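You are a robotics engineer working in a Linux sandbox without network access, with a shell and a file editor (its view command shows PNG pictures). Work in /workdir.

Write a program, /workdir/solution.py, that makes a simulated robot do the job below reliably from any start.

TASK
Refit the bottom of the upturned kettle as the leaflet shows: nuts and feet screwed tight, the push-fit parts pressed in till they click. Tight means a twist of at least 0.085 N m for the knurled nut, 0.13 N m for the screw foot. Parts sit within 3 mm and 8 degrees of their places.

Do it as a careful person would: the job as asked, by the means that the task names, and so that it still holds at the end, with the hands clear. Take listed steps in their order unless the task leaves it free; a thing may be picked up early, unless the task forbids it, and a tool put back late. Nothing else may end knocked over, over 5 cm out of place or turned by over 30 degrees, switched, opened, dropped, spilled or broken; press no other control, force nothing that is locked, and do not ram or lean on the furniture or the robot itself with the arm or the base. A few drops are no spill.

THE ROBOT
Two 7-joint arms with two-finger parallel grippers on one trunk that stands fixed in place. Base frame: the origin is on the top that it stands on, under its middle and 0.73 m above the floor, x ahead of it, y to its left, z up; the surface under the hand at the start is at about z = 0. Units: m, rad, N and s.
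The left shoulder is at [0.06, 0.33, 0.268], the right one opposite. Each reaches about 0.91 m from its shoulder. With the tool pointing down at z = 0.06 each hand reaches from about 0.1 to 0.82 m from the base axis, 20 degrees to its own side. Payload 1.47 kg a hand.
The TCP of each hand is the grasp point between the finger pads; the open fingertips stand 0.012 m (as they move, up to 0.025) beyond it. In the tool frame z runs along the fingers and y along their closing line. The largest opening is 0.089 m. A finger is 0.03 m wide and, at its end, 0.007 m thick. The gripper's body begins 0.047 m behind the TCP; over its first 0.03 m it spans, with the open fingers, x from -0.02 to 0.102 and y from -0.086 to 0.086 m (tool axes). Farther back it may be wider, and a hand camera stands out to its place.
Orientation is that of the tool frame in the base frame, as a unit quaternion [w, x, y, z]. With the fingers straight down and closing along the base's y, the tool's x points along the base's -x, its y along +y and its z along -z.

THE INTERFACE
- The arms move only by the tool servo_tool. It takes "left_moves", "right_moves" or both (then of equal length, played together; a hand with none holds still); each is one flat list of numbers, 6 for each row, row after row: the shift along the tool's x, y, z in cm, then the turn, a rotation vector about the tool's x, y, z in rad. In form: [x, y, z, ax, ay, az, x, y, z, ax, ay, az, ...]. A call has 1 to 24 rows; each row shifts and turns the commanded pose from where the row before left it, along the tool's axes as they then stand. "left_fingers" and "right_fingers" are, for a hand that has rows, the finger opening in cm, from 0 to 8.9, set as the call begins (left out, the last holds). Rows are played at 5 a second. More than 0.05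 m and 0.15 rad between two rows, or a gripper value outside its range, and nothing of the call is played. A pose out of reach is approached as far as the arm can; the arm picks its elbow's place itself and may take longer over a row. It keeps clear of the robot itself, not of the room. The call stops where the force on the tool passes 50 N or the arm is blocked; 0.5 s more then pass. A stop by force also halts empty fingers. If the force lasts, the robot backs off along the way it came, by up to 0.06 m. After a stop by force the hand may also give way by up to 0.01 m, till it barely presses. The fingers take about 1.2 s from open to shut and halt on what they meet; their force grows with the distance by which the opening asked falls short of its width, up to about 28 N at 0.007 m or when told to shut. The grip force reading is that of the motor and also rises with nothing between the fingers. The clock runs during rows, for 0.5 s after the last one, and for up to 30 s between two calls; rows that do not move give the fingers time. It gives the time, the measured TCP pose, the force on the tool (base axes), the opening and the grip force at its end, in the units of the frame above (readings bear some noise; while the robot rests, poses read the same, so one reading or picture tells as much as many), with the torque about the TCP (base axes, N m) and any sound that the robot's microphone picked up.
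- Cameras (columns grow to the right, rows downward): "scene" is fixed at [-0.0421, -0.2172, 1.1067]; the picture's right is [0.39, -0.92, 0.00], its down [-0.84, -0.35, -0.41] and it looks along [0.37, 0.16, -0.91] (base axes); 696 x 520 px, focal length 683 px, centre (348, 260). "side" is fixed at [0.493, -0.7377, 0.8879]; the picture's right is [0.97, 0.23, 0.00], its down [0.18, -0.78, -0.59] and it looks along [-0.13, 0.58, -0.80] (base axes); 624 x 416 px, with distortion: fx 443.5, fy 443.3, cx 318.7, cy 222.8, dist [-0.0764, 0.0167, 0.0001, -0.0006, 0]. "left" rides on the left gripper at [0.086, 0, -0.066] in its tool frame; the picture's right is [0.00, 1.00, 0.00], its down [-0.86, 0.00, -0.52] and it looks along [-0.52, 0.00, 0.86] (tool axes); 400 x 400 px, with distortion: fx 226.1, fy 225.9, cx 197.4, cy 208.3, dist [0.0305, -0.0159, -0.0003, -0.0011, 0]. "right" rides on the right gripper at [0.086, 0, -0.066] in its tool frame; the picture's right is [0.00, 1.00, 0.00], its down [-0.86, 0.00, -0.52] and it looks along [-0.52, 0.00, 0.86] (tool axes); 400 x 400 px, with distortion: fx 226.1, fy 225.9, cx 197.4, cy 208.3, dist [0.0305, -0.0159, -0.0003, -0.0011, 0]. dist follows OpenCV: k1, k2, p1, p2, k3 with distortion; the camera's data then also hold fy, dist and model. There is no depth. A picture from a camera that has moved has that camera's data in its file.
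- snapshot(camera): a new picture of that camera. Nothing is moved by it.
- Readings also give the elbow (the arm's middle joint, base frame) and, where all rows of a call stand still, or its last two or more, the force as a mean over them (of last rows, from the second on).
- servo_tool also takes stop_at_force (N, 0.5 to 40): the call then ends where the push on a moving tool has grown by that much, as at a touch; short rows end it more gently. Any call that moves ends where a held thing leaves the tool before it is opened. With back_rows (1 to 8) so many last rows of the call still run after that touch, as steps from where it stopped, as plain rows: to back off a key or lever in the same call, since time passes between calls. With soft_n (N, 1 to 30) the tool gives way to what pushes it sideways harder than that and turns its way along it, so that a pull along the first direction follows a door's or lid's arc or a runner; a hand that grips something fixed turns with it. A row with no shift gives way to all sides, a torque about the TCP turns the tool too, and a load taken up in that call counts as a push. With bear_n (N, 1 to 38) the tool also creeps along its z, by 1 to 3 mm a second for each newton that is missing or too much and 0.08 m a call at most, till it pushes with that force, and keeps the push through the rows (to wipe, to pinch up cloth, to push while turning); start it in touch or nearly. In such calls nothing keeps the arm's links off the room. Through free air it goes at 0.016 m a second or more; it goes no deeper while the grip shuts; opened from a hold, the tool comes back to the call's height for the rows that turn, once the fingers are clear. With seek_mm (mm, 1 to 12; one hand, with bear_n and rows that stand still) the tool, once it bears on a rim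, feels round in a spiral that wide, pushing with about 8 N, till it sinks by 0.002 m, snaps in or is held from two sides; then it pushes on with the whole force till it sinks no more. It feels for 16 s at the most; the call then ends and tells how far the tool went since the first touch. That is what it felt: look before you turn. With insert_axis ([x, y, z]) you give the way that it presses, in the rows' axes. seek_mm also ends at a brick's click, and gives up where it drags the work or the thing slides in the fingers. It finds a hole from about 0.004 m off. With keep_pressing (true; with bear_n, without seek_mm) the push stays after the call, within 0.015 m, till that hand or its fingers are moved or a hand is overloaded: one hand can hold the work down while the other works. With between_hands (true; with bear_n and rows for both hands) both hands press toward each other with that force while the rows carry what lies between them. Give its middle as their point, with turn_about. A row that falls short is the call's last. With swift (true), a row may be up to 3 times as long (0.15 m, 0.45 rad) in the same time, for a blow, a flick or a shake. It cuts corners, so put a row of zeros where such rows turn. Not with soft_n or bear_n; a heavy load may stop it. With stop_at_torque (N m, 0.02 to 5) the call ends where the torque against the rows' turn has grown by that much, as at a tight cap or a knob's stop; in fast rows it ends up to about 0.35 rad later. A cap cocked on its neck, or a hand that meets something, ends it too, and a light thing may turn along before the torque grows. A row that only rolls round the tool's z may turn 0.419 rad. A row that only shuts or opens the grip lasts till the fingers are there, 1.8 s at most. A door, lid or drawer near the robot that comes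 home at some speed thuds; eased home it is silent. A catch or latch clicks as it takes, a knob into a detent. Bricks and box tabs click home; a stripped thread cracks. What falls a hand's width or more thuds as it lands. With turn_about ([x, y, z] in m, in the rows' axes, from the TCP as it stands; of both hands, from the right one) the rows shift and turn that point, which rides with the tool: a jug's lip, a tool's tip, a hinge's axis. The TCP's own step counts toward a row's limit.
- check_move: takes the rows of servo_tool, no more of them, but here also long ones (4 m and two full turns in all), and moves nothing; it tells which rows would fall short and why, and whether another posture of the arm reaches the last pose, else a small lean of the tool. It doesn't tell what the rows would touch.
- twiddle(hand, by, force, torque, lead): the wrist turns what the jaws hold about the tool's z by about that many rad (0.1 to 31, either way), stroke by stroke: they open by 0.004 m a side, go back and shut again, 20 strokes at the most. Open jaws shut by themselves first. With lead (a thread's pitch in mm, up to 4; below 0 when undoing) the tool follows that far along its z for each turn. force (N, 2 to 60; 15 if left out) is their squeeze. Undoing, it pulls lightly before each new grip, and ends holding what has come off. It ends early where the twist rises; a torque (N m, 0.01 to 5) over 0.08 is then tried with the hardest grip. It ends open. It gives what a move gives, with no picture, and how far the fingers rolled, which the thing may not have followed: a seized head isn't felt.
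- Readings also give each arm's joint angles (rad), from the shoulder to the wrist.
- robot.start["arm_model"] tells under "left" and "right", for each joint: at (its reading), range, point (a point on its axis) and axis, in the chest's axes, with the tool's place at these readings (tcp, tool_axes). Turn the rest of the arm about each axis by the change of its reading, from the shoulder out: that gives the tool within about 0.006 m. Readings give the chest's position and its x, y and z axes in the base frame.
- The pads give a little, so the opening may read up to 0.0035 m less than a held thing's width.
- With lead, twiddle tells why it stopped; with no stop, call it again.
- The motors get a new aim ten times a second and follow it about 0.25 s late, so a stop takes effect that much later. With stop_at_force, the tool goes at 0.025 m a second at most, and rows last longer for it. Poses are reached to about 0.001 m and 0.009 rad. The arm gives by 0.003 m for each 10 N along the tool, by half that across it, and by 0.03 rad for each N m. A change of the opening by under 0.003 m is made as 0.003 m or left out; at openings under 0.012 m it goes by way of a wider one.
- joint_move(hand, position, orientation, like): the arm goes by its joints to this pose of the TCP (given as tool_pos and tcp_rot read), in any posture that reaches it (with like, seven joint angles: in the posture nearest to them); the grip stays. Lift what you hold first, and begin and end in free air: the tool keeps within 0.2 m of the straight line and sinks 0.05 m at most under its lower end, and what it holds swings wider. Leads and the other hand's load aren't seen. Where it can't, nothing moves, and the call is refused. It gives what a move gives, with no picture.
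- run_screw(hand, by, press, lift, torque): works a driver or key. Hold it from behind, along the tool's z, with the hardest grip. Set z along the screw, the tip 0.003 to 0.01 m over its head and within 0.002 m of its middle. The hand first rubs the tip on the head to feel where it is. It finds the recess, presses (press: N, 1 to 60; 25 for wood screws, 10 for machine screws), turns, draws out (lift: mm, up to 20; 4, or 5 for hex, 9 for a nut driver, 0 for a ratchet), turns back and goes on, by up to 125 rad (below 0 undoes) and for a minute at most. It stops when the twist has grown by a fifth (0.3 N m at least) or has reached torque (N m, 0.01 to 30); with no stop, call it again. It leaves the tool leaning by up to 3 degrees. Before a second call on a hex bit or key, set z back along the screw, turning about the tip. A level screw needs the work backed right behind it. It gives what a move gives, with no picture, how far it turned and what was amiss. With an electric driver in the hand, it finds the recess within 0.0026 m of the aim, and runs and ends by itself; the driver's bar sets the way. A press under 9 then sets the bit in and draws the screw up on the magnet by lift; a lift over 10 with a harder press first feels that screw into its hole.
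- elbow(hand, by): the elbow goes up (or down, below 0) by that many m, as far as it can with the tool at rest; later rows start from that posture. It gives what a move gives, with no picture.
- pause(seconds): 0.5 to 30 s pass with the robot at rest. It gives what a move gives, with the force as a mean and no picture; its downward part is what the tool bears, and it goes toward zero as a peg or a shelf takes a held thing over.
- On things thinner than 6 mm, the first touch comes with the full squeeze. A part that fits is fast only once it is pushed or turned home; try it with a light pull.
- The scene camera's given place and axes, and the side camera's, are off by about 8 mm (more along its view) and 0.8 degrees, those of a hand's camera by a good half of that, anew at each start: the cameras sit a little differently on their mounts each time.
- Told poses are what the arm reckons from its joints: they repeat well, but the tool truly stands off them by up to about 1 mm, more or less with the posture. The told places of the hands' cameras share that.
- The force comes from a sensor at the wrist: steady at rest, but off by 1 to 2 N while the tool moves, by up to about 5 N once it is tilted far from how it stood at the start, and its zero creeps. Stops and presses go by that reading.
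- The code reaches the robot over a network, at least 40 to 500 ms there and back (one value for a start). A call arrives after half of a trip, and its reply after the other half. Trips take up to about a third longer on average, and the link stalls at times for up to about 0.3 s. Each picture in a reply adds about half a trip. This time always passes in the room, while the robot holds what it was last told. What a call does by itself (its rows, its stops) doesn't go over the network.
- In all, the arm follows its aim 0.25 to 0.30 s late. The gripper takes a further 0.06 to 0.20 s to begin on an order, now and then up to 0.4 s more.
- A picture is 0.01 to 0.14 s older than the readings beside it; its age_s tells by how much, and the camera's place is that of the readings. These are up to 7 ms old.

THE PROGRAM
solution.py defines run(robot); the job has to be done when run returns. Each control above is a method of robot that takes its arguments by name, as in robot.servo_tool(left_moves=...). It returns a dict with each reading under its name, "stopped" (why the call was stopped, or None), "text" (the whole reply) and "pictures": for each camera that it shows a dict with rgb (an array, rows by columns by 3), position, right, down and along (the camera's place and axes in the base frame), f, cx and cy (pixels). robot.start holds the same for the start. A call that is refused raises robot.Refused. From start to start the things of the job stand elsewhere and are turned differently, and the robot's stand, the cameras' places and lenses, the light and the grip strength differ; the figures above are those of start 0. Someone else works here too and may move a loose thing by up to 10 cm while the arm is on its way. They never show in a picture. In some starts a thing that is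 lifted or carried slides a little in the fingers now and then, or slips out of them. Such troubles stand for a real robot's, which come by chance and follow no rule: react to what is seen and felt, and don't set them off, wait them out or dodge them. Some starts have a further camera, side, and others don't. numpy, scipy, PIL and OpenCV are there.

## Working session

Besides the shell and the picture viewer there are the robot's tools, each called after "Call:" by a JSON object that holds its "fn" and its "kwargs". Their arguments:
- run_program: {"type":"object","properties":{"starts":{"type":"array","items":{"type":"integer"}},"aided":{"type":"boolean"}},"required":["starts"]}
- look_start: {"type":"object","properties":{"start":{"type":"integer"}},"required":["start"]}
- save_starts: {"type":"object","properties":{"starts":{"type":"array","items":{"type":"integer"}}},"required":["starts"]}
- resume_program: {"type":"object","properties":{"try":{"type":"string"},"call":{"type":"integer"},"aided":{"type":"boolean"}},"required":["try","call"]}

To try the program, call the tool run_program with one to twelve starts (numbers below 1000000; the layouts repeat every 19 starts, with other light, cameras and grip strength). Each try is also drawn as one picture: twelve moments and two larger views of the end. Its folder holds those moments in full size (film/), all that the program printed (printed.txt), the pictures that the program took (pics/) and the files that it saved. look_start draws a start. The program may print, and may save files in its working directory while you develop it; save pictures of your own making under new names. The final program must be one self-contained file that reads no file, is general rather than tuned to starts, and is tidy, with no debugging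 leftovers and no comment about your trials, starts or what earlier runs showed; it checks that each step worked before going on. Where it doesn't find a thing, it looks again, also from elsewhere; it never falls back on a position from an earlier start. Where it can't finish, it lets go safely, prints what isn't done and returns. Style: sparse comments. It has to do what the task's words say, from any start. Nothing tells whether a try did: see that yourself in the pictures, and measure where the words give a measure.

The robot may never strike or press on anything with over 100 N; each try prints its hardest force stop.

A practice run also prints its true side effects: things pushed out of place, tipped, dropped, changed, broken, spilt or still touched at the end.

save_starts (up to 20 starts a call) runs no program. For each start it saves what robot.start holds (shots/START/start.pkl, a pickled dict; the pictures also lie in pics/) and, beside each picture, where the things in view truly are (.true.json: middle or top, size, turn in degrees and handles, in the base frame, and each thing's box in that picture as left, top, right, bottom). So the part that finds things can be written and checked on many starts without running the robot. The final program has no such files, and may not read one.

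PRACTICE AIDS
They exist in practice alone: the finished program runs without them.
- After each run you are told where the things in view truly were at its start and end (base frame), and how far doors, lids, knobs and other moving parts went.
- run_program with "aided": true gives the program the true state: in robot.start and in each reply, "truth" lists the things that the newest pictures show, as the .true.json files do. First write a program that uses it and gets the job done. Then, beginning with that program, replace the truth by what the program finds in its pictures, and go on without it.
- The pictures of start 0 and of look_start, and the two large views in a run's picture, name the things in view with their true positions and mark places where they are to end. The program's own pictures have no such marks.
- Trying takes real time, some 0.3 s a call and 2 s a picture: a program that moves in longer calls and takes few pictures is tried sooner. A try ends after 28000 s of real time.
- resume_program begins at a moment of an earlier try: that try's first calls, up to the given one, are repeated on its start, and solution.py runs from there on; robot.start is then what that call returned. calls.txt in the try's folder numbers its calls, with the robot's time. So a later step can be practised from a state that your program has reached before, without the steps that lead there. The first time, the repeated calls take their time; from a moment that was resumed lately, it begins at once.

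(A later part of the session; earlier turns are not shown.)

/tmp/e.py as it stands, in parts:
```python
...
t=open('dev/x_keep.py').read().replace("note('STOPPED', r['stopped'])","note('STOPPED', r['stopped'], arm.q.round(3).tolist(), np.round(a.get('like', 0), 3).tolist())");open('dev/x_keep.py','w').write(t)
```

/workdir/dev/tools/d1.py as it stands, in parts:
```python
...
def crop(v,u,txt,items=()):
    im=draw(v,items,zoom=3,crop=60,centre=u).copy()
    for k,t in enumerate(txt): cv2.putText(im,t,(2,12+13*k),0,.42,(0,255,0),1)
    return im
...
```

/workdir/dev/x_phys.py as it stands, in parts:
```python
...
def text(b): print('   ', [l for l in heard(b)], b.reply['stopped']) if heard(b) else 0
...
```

View /tmp/end.png

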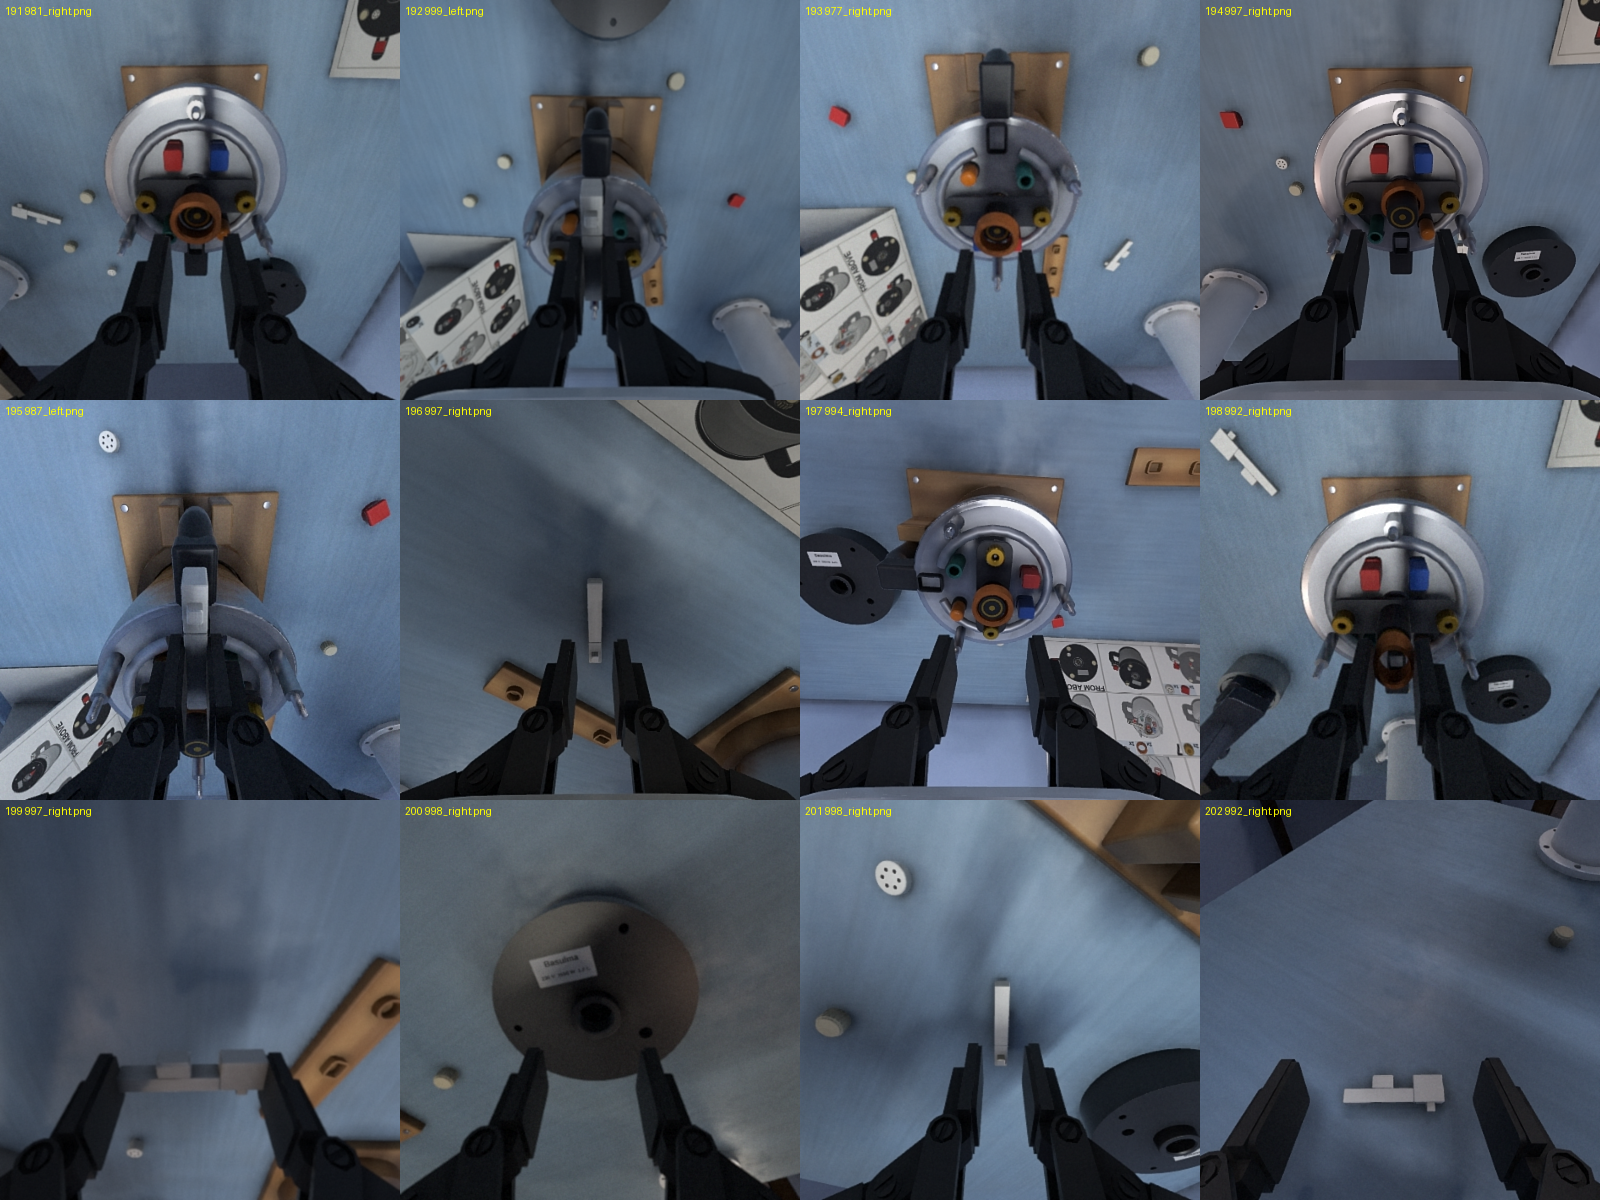

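View /workdir/runs/076_start198/film.png

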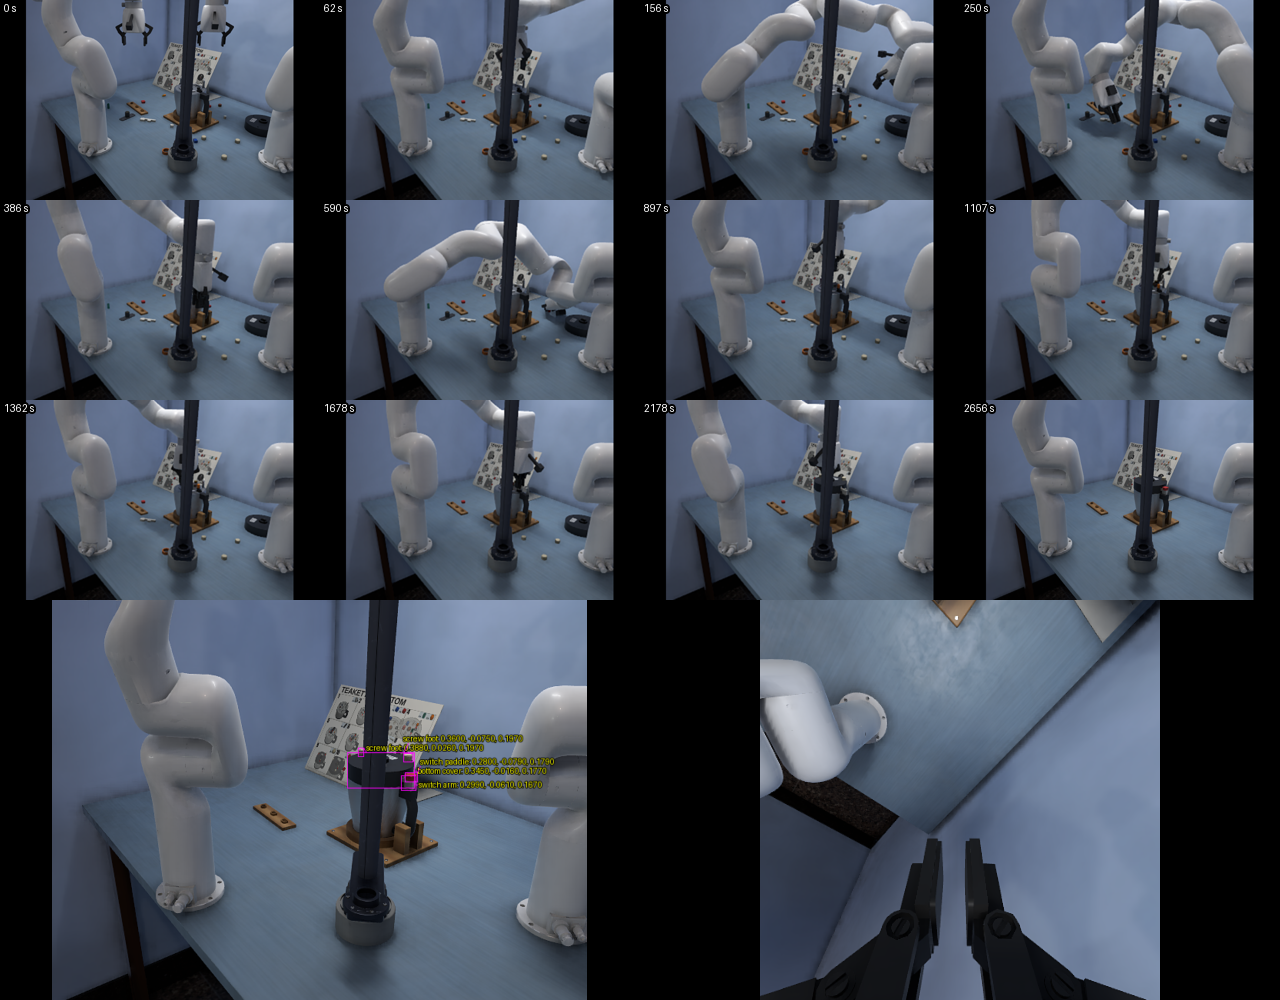

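```bash
cd /workdir && cat > /tmp/endm.py <<'E'
import glob, json, sys, numpy as np
from PIL import Image, ImageDraw
run=sys.argv[1]
dirs=sorted(glob.glob(f'runs/{run}_start*'))
W=Image.new('RGB',(4*400,3*300))
num=lambda p:int(p.split('/')[-1].split('_')[0])
for i,d in enumerate(dirs):
    p=sorted(glob.glob(d+'/pics/*.png'),key=num)[-1]
    im=Image.open(p).convert('RGB').crop((0,50,400,350)).point(lambda v:255*(v/255)**0.7); ImageDraw.Draw(im).text((5,5),f"{d[-3:]} {p.split('/')[-1]}",fill=(255,255,0))
    W.paste(im,(i%4*400,i//4*300))
W.save('/tmp/end.png')
W=Image.new('RGB',(3*540,4*260))
for i,d in enumerate(dirs):
    im=Image.open(d+'/film.png').convert('RGB').crop((50,600,640,1000))
    a=np.array(im).astype(int); m=(a[...,0]>180)&(a[...,2]>180)&(a[...,1]<90)
    ys,xs=np.nonzero(m); cy,cx=int(ys.mean()),int(xs.mean())
    im=im.crop((cx-60,cy-70,cx+210,cy+60)).resize((540,260),Image.LANCZOS); ImageDraw.Draw(im).text((5,5),d[-3:],fill=(255,255,255))
    W.paste(im,(i%3*540,i//3*260))
W.save('/tmp/end2.png')
E
python3 /tmp/endm.py 076; cat runs/076_start192/pics/999_left.json
```

```text
{"position": [0.4068, -0.1619, 0.3247], "right": [-0.9998, -0.0172, -0.0063], "down": [-0.018, 0.8546, 0.5189], "along": [-0.0035, 0.5189, -0.8548], "f": 226.1, "cx": 197.4, "cy": 208.3, "fy": 225.9, "dist": [0.0305, -0.0159, -0.0003, -0.0011, 0], "model": "radial", "age_s": 0.053}
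```

View /tmp/end.png

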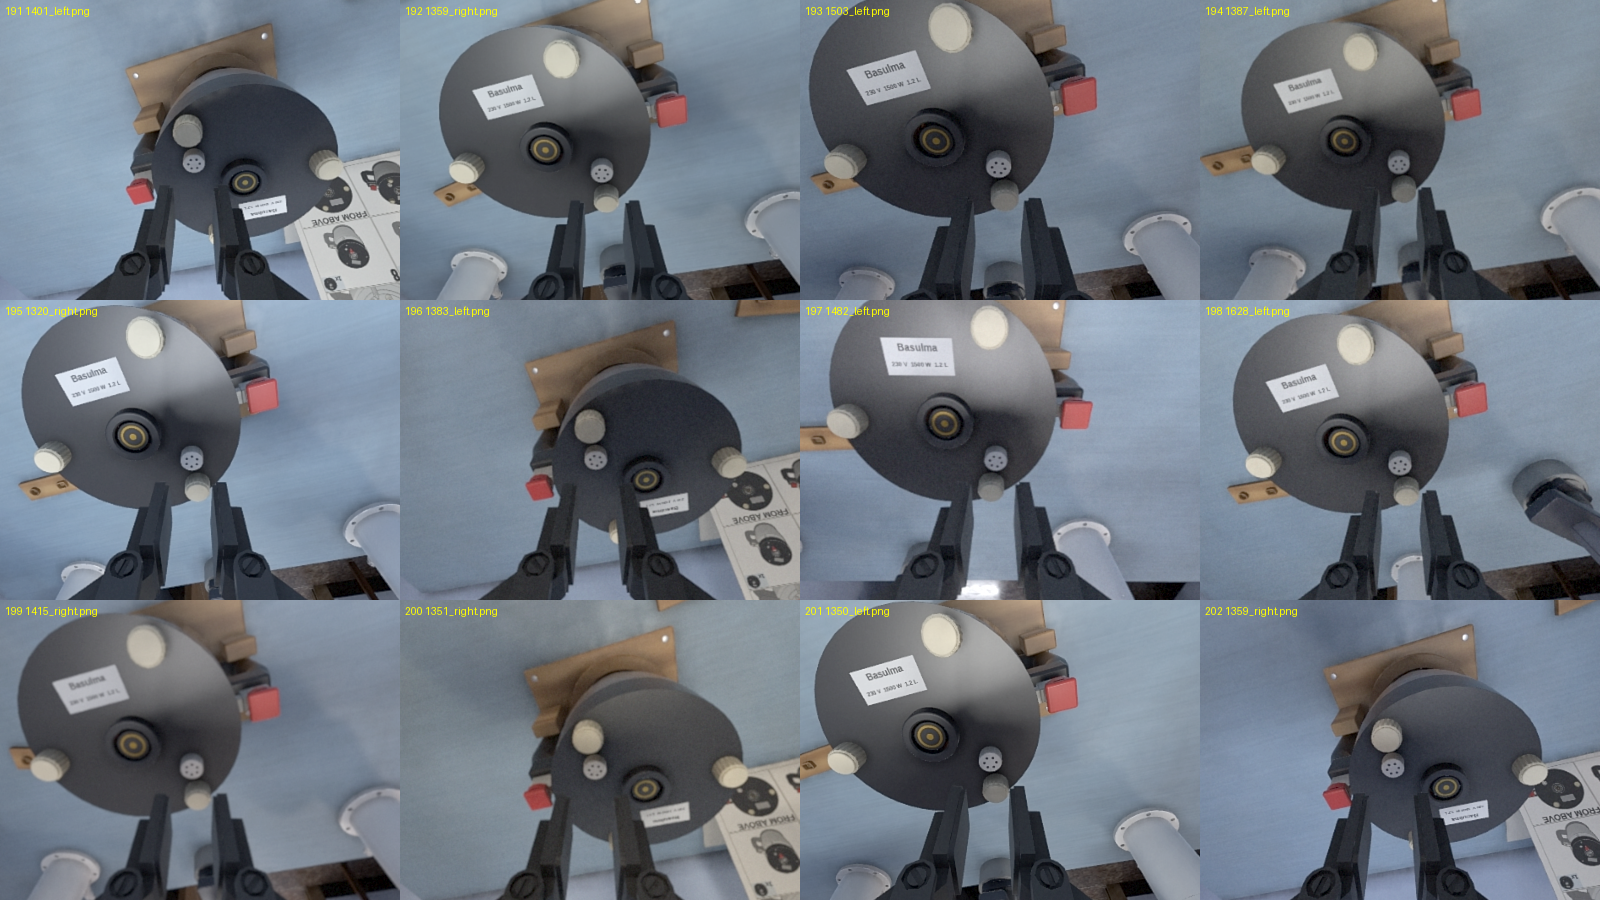

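View /tmp/end2.png

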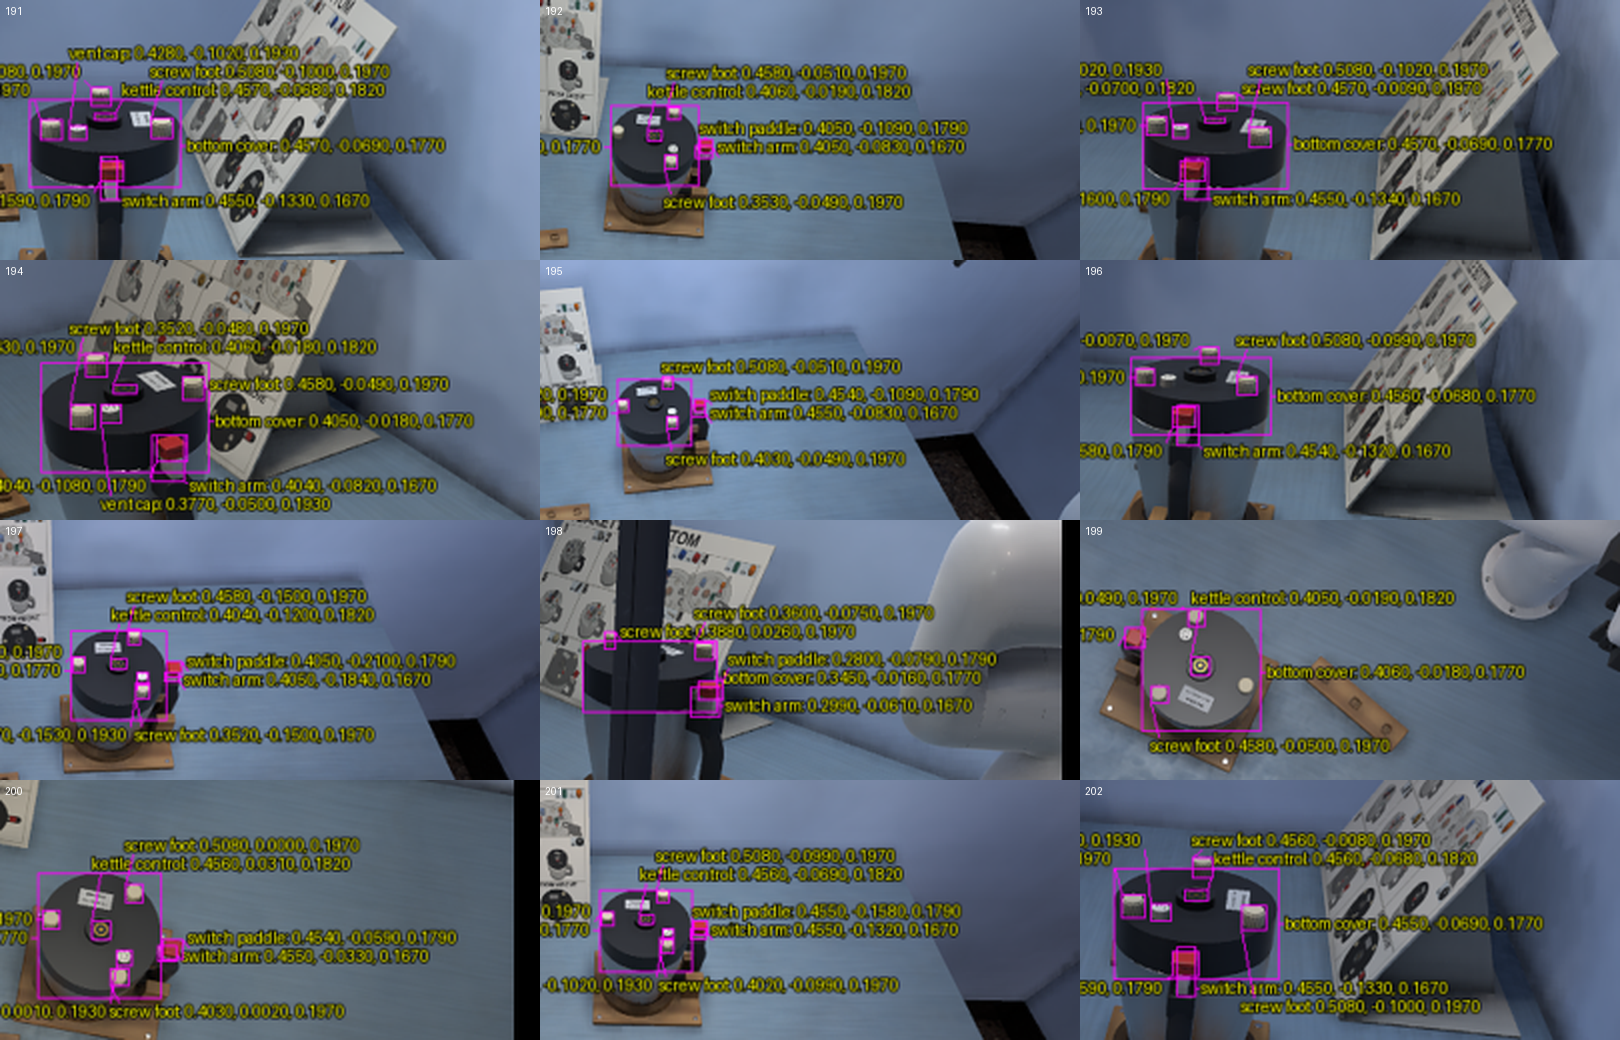

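```bash
cd /workdir && cat > /tmp/inm.py <<'E'
import glob, json, sys, numpy as np, cv2
from PIL import Image, ImageDraw
run=sys.argv[1]
dirs=sorted(glob.glob(f'runs/{run}_start*'))
W=Image.new('RGB',(4*400,3*330))
num=lambda p:int(p.split('/')[-1].split('_')[0])
for i,d in enumerate(dirs):
    for p in sorted(glob.glob(d+'/pics/*t.png'),key=num)[::-1]:
        a=cv2.cvtColor(cv2.imread(p),cv2.COLOR_BGR2HSV).astype(int)
        h,s,v=a[...,0],a[...,1],a[...,2]
        g=((h>70)&(h<95)&(s>120)&(v>35)).sum(); b=((h>108)&(h<120)&(s>160)&(v>60)).sum()
        if g>60 and b>60: break
    im=Image.open(p).convert('RGB').crop((60,60,340,291)).resize((400,330),Image.LANCZOS).point(lambda v:255*(v/255)**0.75); ImageDraw.Draw(im).text((5,5),f"{d[-3:]} {p.split('/')[-1]}",fill=(255,255,0))
    W.paste(im,(i%4*400,i//4*330))
W.save('/tmp/in.png')
E
python3 /tmp/inm.py 076; cmp solution.py runs/076_start191/solution.py && echo same; sed -n '/def click/,/def reach_top/p' solution.py; grep -n -B6 -A8 "left the tool\|\"stopped\"\]" solution.py | sed -n 1,80p
```

```text
same
    def click(self, arm, step, goal):
        held = arm.held
        self.press(arm, 33, lambda: self.clicks or self.height(arm, goal) < -0.003)
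        self.let_go(arm, 0.003 if self.height(arm, goal) < -0.002 else 0.006)
        for most in 40, 44:
            if not self.clicks:
                left = self.push_top(arm, self.reach_top(arm, step, 0), step.meets, most, lambda: self.clicks)
        if not self.clicks:
            self.twist_down(arm, self.regrip(arm, step, held, left), -0.002, range(8, 30, 4), 0.1 * (step.kind in SNUG))
            if not self.clicks:
                self.take_back(arm, step, "does not click")
            self.let_go(arm)

    def reach_top(self, arm, step, opening, yaws=ROUND, rise=0.0):
418-        x, y, z, w = Rotation.from_matrix(pose[:3, :3]).as_quat().tolist()
419-        try:
420-            reply = self.call("joint_move", hand=arm.name, position=pose[:3, 3].tolist(), orientation=[w, x, y, z], like=q.tolist())
421-        except self.robot.Refused:
422-            middle = (arm.q + q) / 2
423-            return halvings and self.swing(arm, middle, arm.tool(middle[None])[0], halvings - 1) and self.swing(arm, q, pose, halvings - 1)
424:        if reply["stopped"]:
425:            self.knocks += 2 if "force" in reply["stopped"] else "blocked" in reply["stopped"]
426:            raise (Lost if self.knocks > 3 else Trouble)(reply["stopped"])
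427-        return True
428-
429-    def slide(self, arm, goal, opening=None, step=0.02, turn=0.12, rest=0, **options):
430-        """A straight move of the tool from where it is."""
431-        change = inv(arm.pose) @ goal
432-        twist = turn_of(change)
433-        count = int(np.clip(np.ceil(max(size(change[:3, 3]) / step, size(twist) / turn)), 1, 24 - rest))
434-        rows = [np.r_[100 * change[:3, 3] / count @ spin(*twist * i / count)[:3, :3], twist / count] for i in range(count)]
--
1945-        self.track_kettle(self.look(plan.arm))
1946-        self.gauge = plan.arm, plan.goal
1947-
1948-    def close_on(self, plan, thing):
1949-        arm, grasp = plan.arm, plan.tag
1950-        self.slide(arm, moved(plan.goal, plan.way * 0.025))
1951:        if self.slide(arm, plan.goal, step=0.005, stop_at_force=5)["stopped"] and apart(arm.pose, plan.goal) > 0.002:
1952-            self.loose.remove(thing)
1953-            raise Trouble("the fingers met something on the way to the %s" % thing.kind.name)
1954-        self.settle(arm, plan.goal)
1955-        self.fingers(arm, 0.02 if thing.kind is SEAL else 0)
1956-        held = Thing(thing.kind, inv(arm.pose) @ thing.pose, 1)
1957-        held.pose[1, 3], held.width = inv(grasp.pose)[1, 3], grasp.width
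1958-        self.loose.remove(thing)
1959-        arm.hold(held)
--
2172-        """Takes hold again of a part that stands so high over its seat; returns the tool's pose at the seat."""
2173-        self.slide(arm, moved(arm.pose, UP * 0.03))
2174-        self.fingers(arm, held.width + 0.007)
2175-        plan = self.seat_plan(arm, step, held)
2176-        self.go(arm, plan.hover, plan.posture)
2177-        grip = moved(plan.goal, UP * max(height, 0))
2178:        if self.slide(arm, grip, step=0.005, stop_at_force=5)["stopped"] and apart(arm.pose, grip) > 0.002:
2179-            raise Lost("the %s stands askew" % step.kind.name)
2180-        self.come_over(arm, grip)
2181-        self.fingers(arm, 0)
2182-        arm.hold(held)
2183-        self.check_hold(arm)
2184-        return plan.goal
2185-
2186-    def lay(self, arm, step, goal):
--
2439-                if height < 1.5 * step.pitch:
2440-                    break
2441-                last = angle - 0.3
2442-                if last < first + 0.4:
2443-                    self.let_go(arm)
2444-                    raise Lost("the %s jams before it is down" % step.kind.name)
2445:            slowly = twist > 0.035 or (not slowly and bool(self.reply["stopped"]))
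2446-        else:
2447-            self.take_back(arm, step, "does not get tight")
2448-        self.twists.append("%s %.2f" % (step.kind.name, twist))
2449-        self.play(arm, (0, 0, 0, 0, 0, -0.02))
2450-        self.let_go(arm)
2451-
2452-    def recover(self):
2453-        """Lifts the hands clear and sets down what they hold."""
```

View /tmp/in.png

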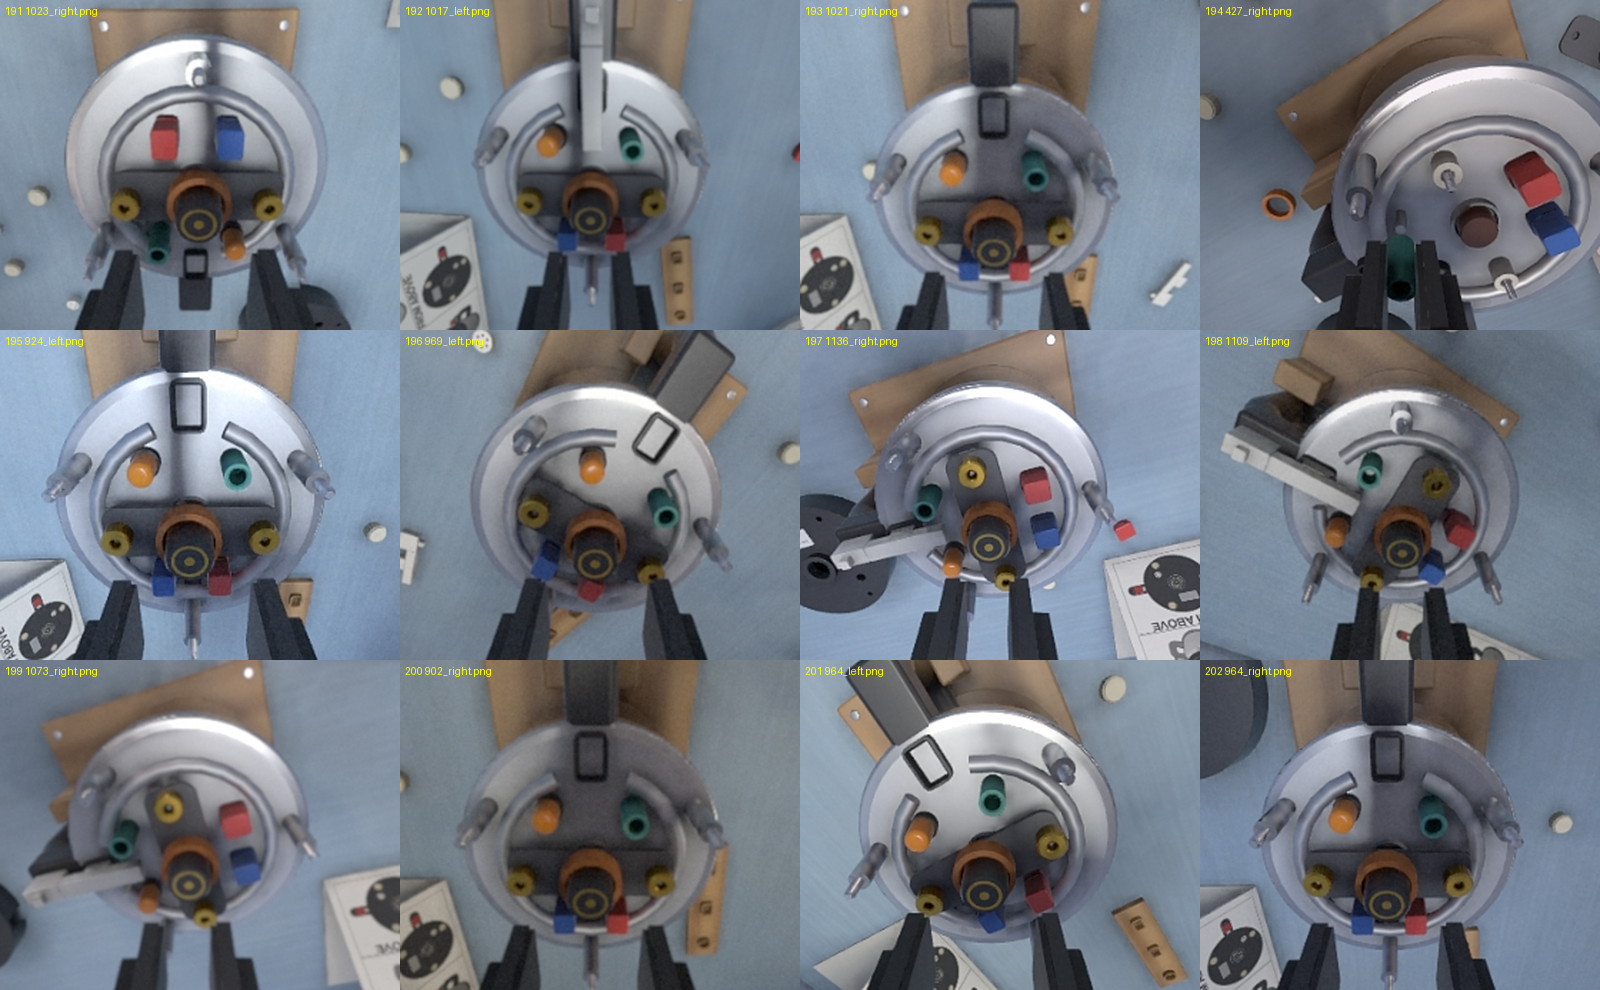

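```bash
cd /workdir
cmp solution.py dev/final_v3.py && echo same
```

```text
same
```

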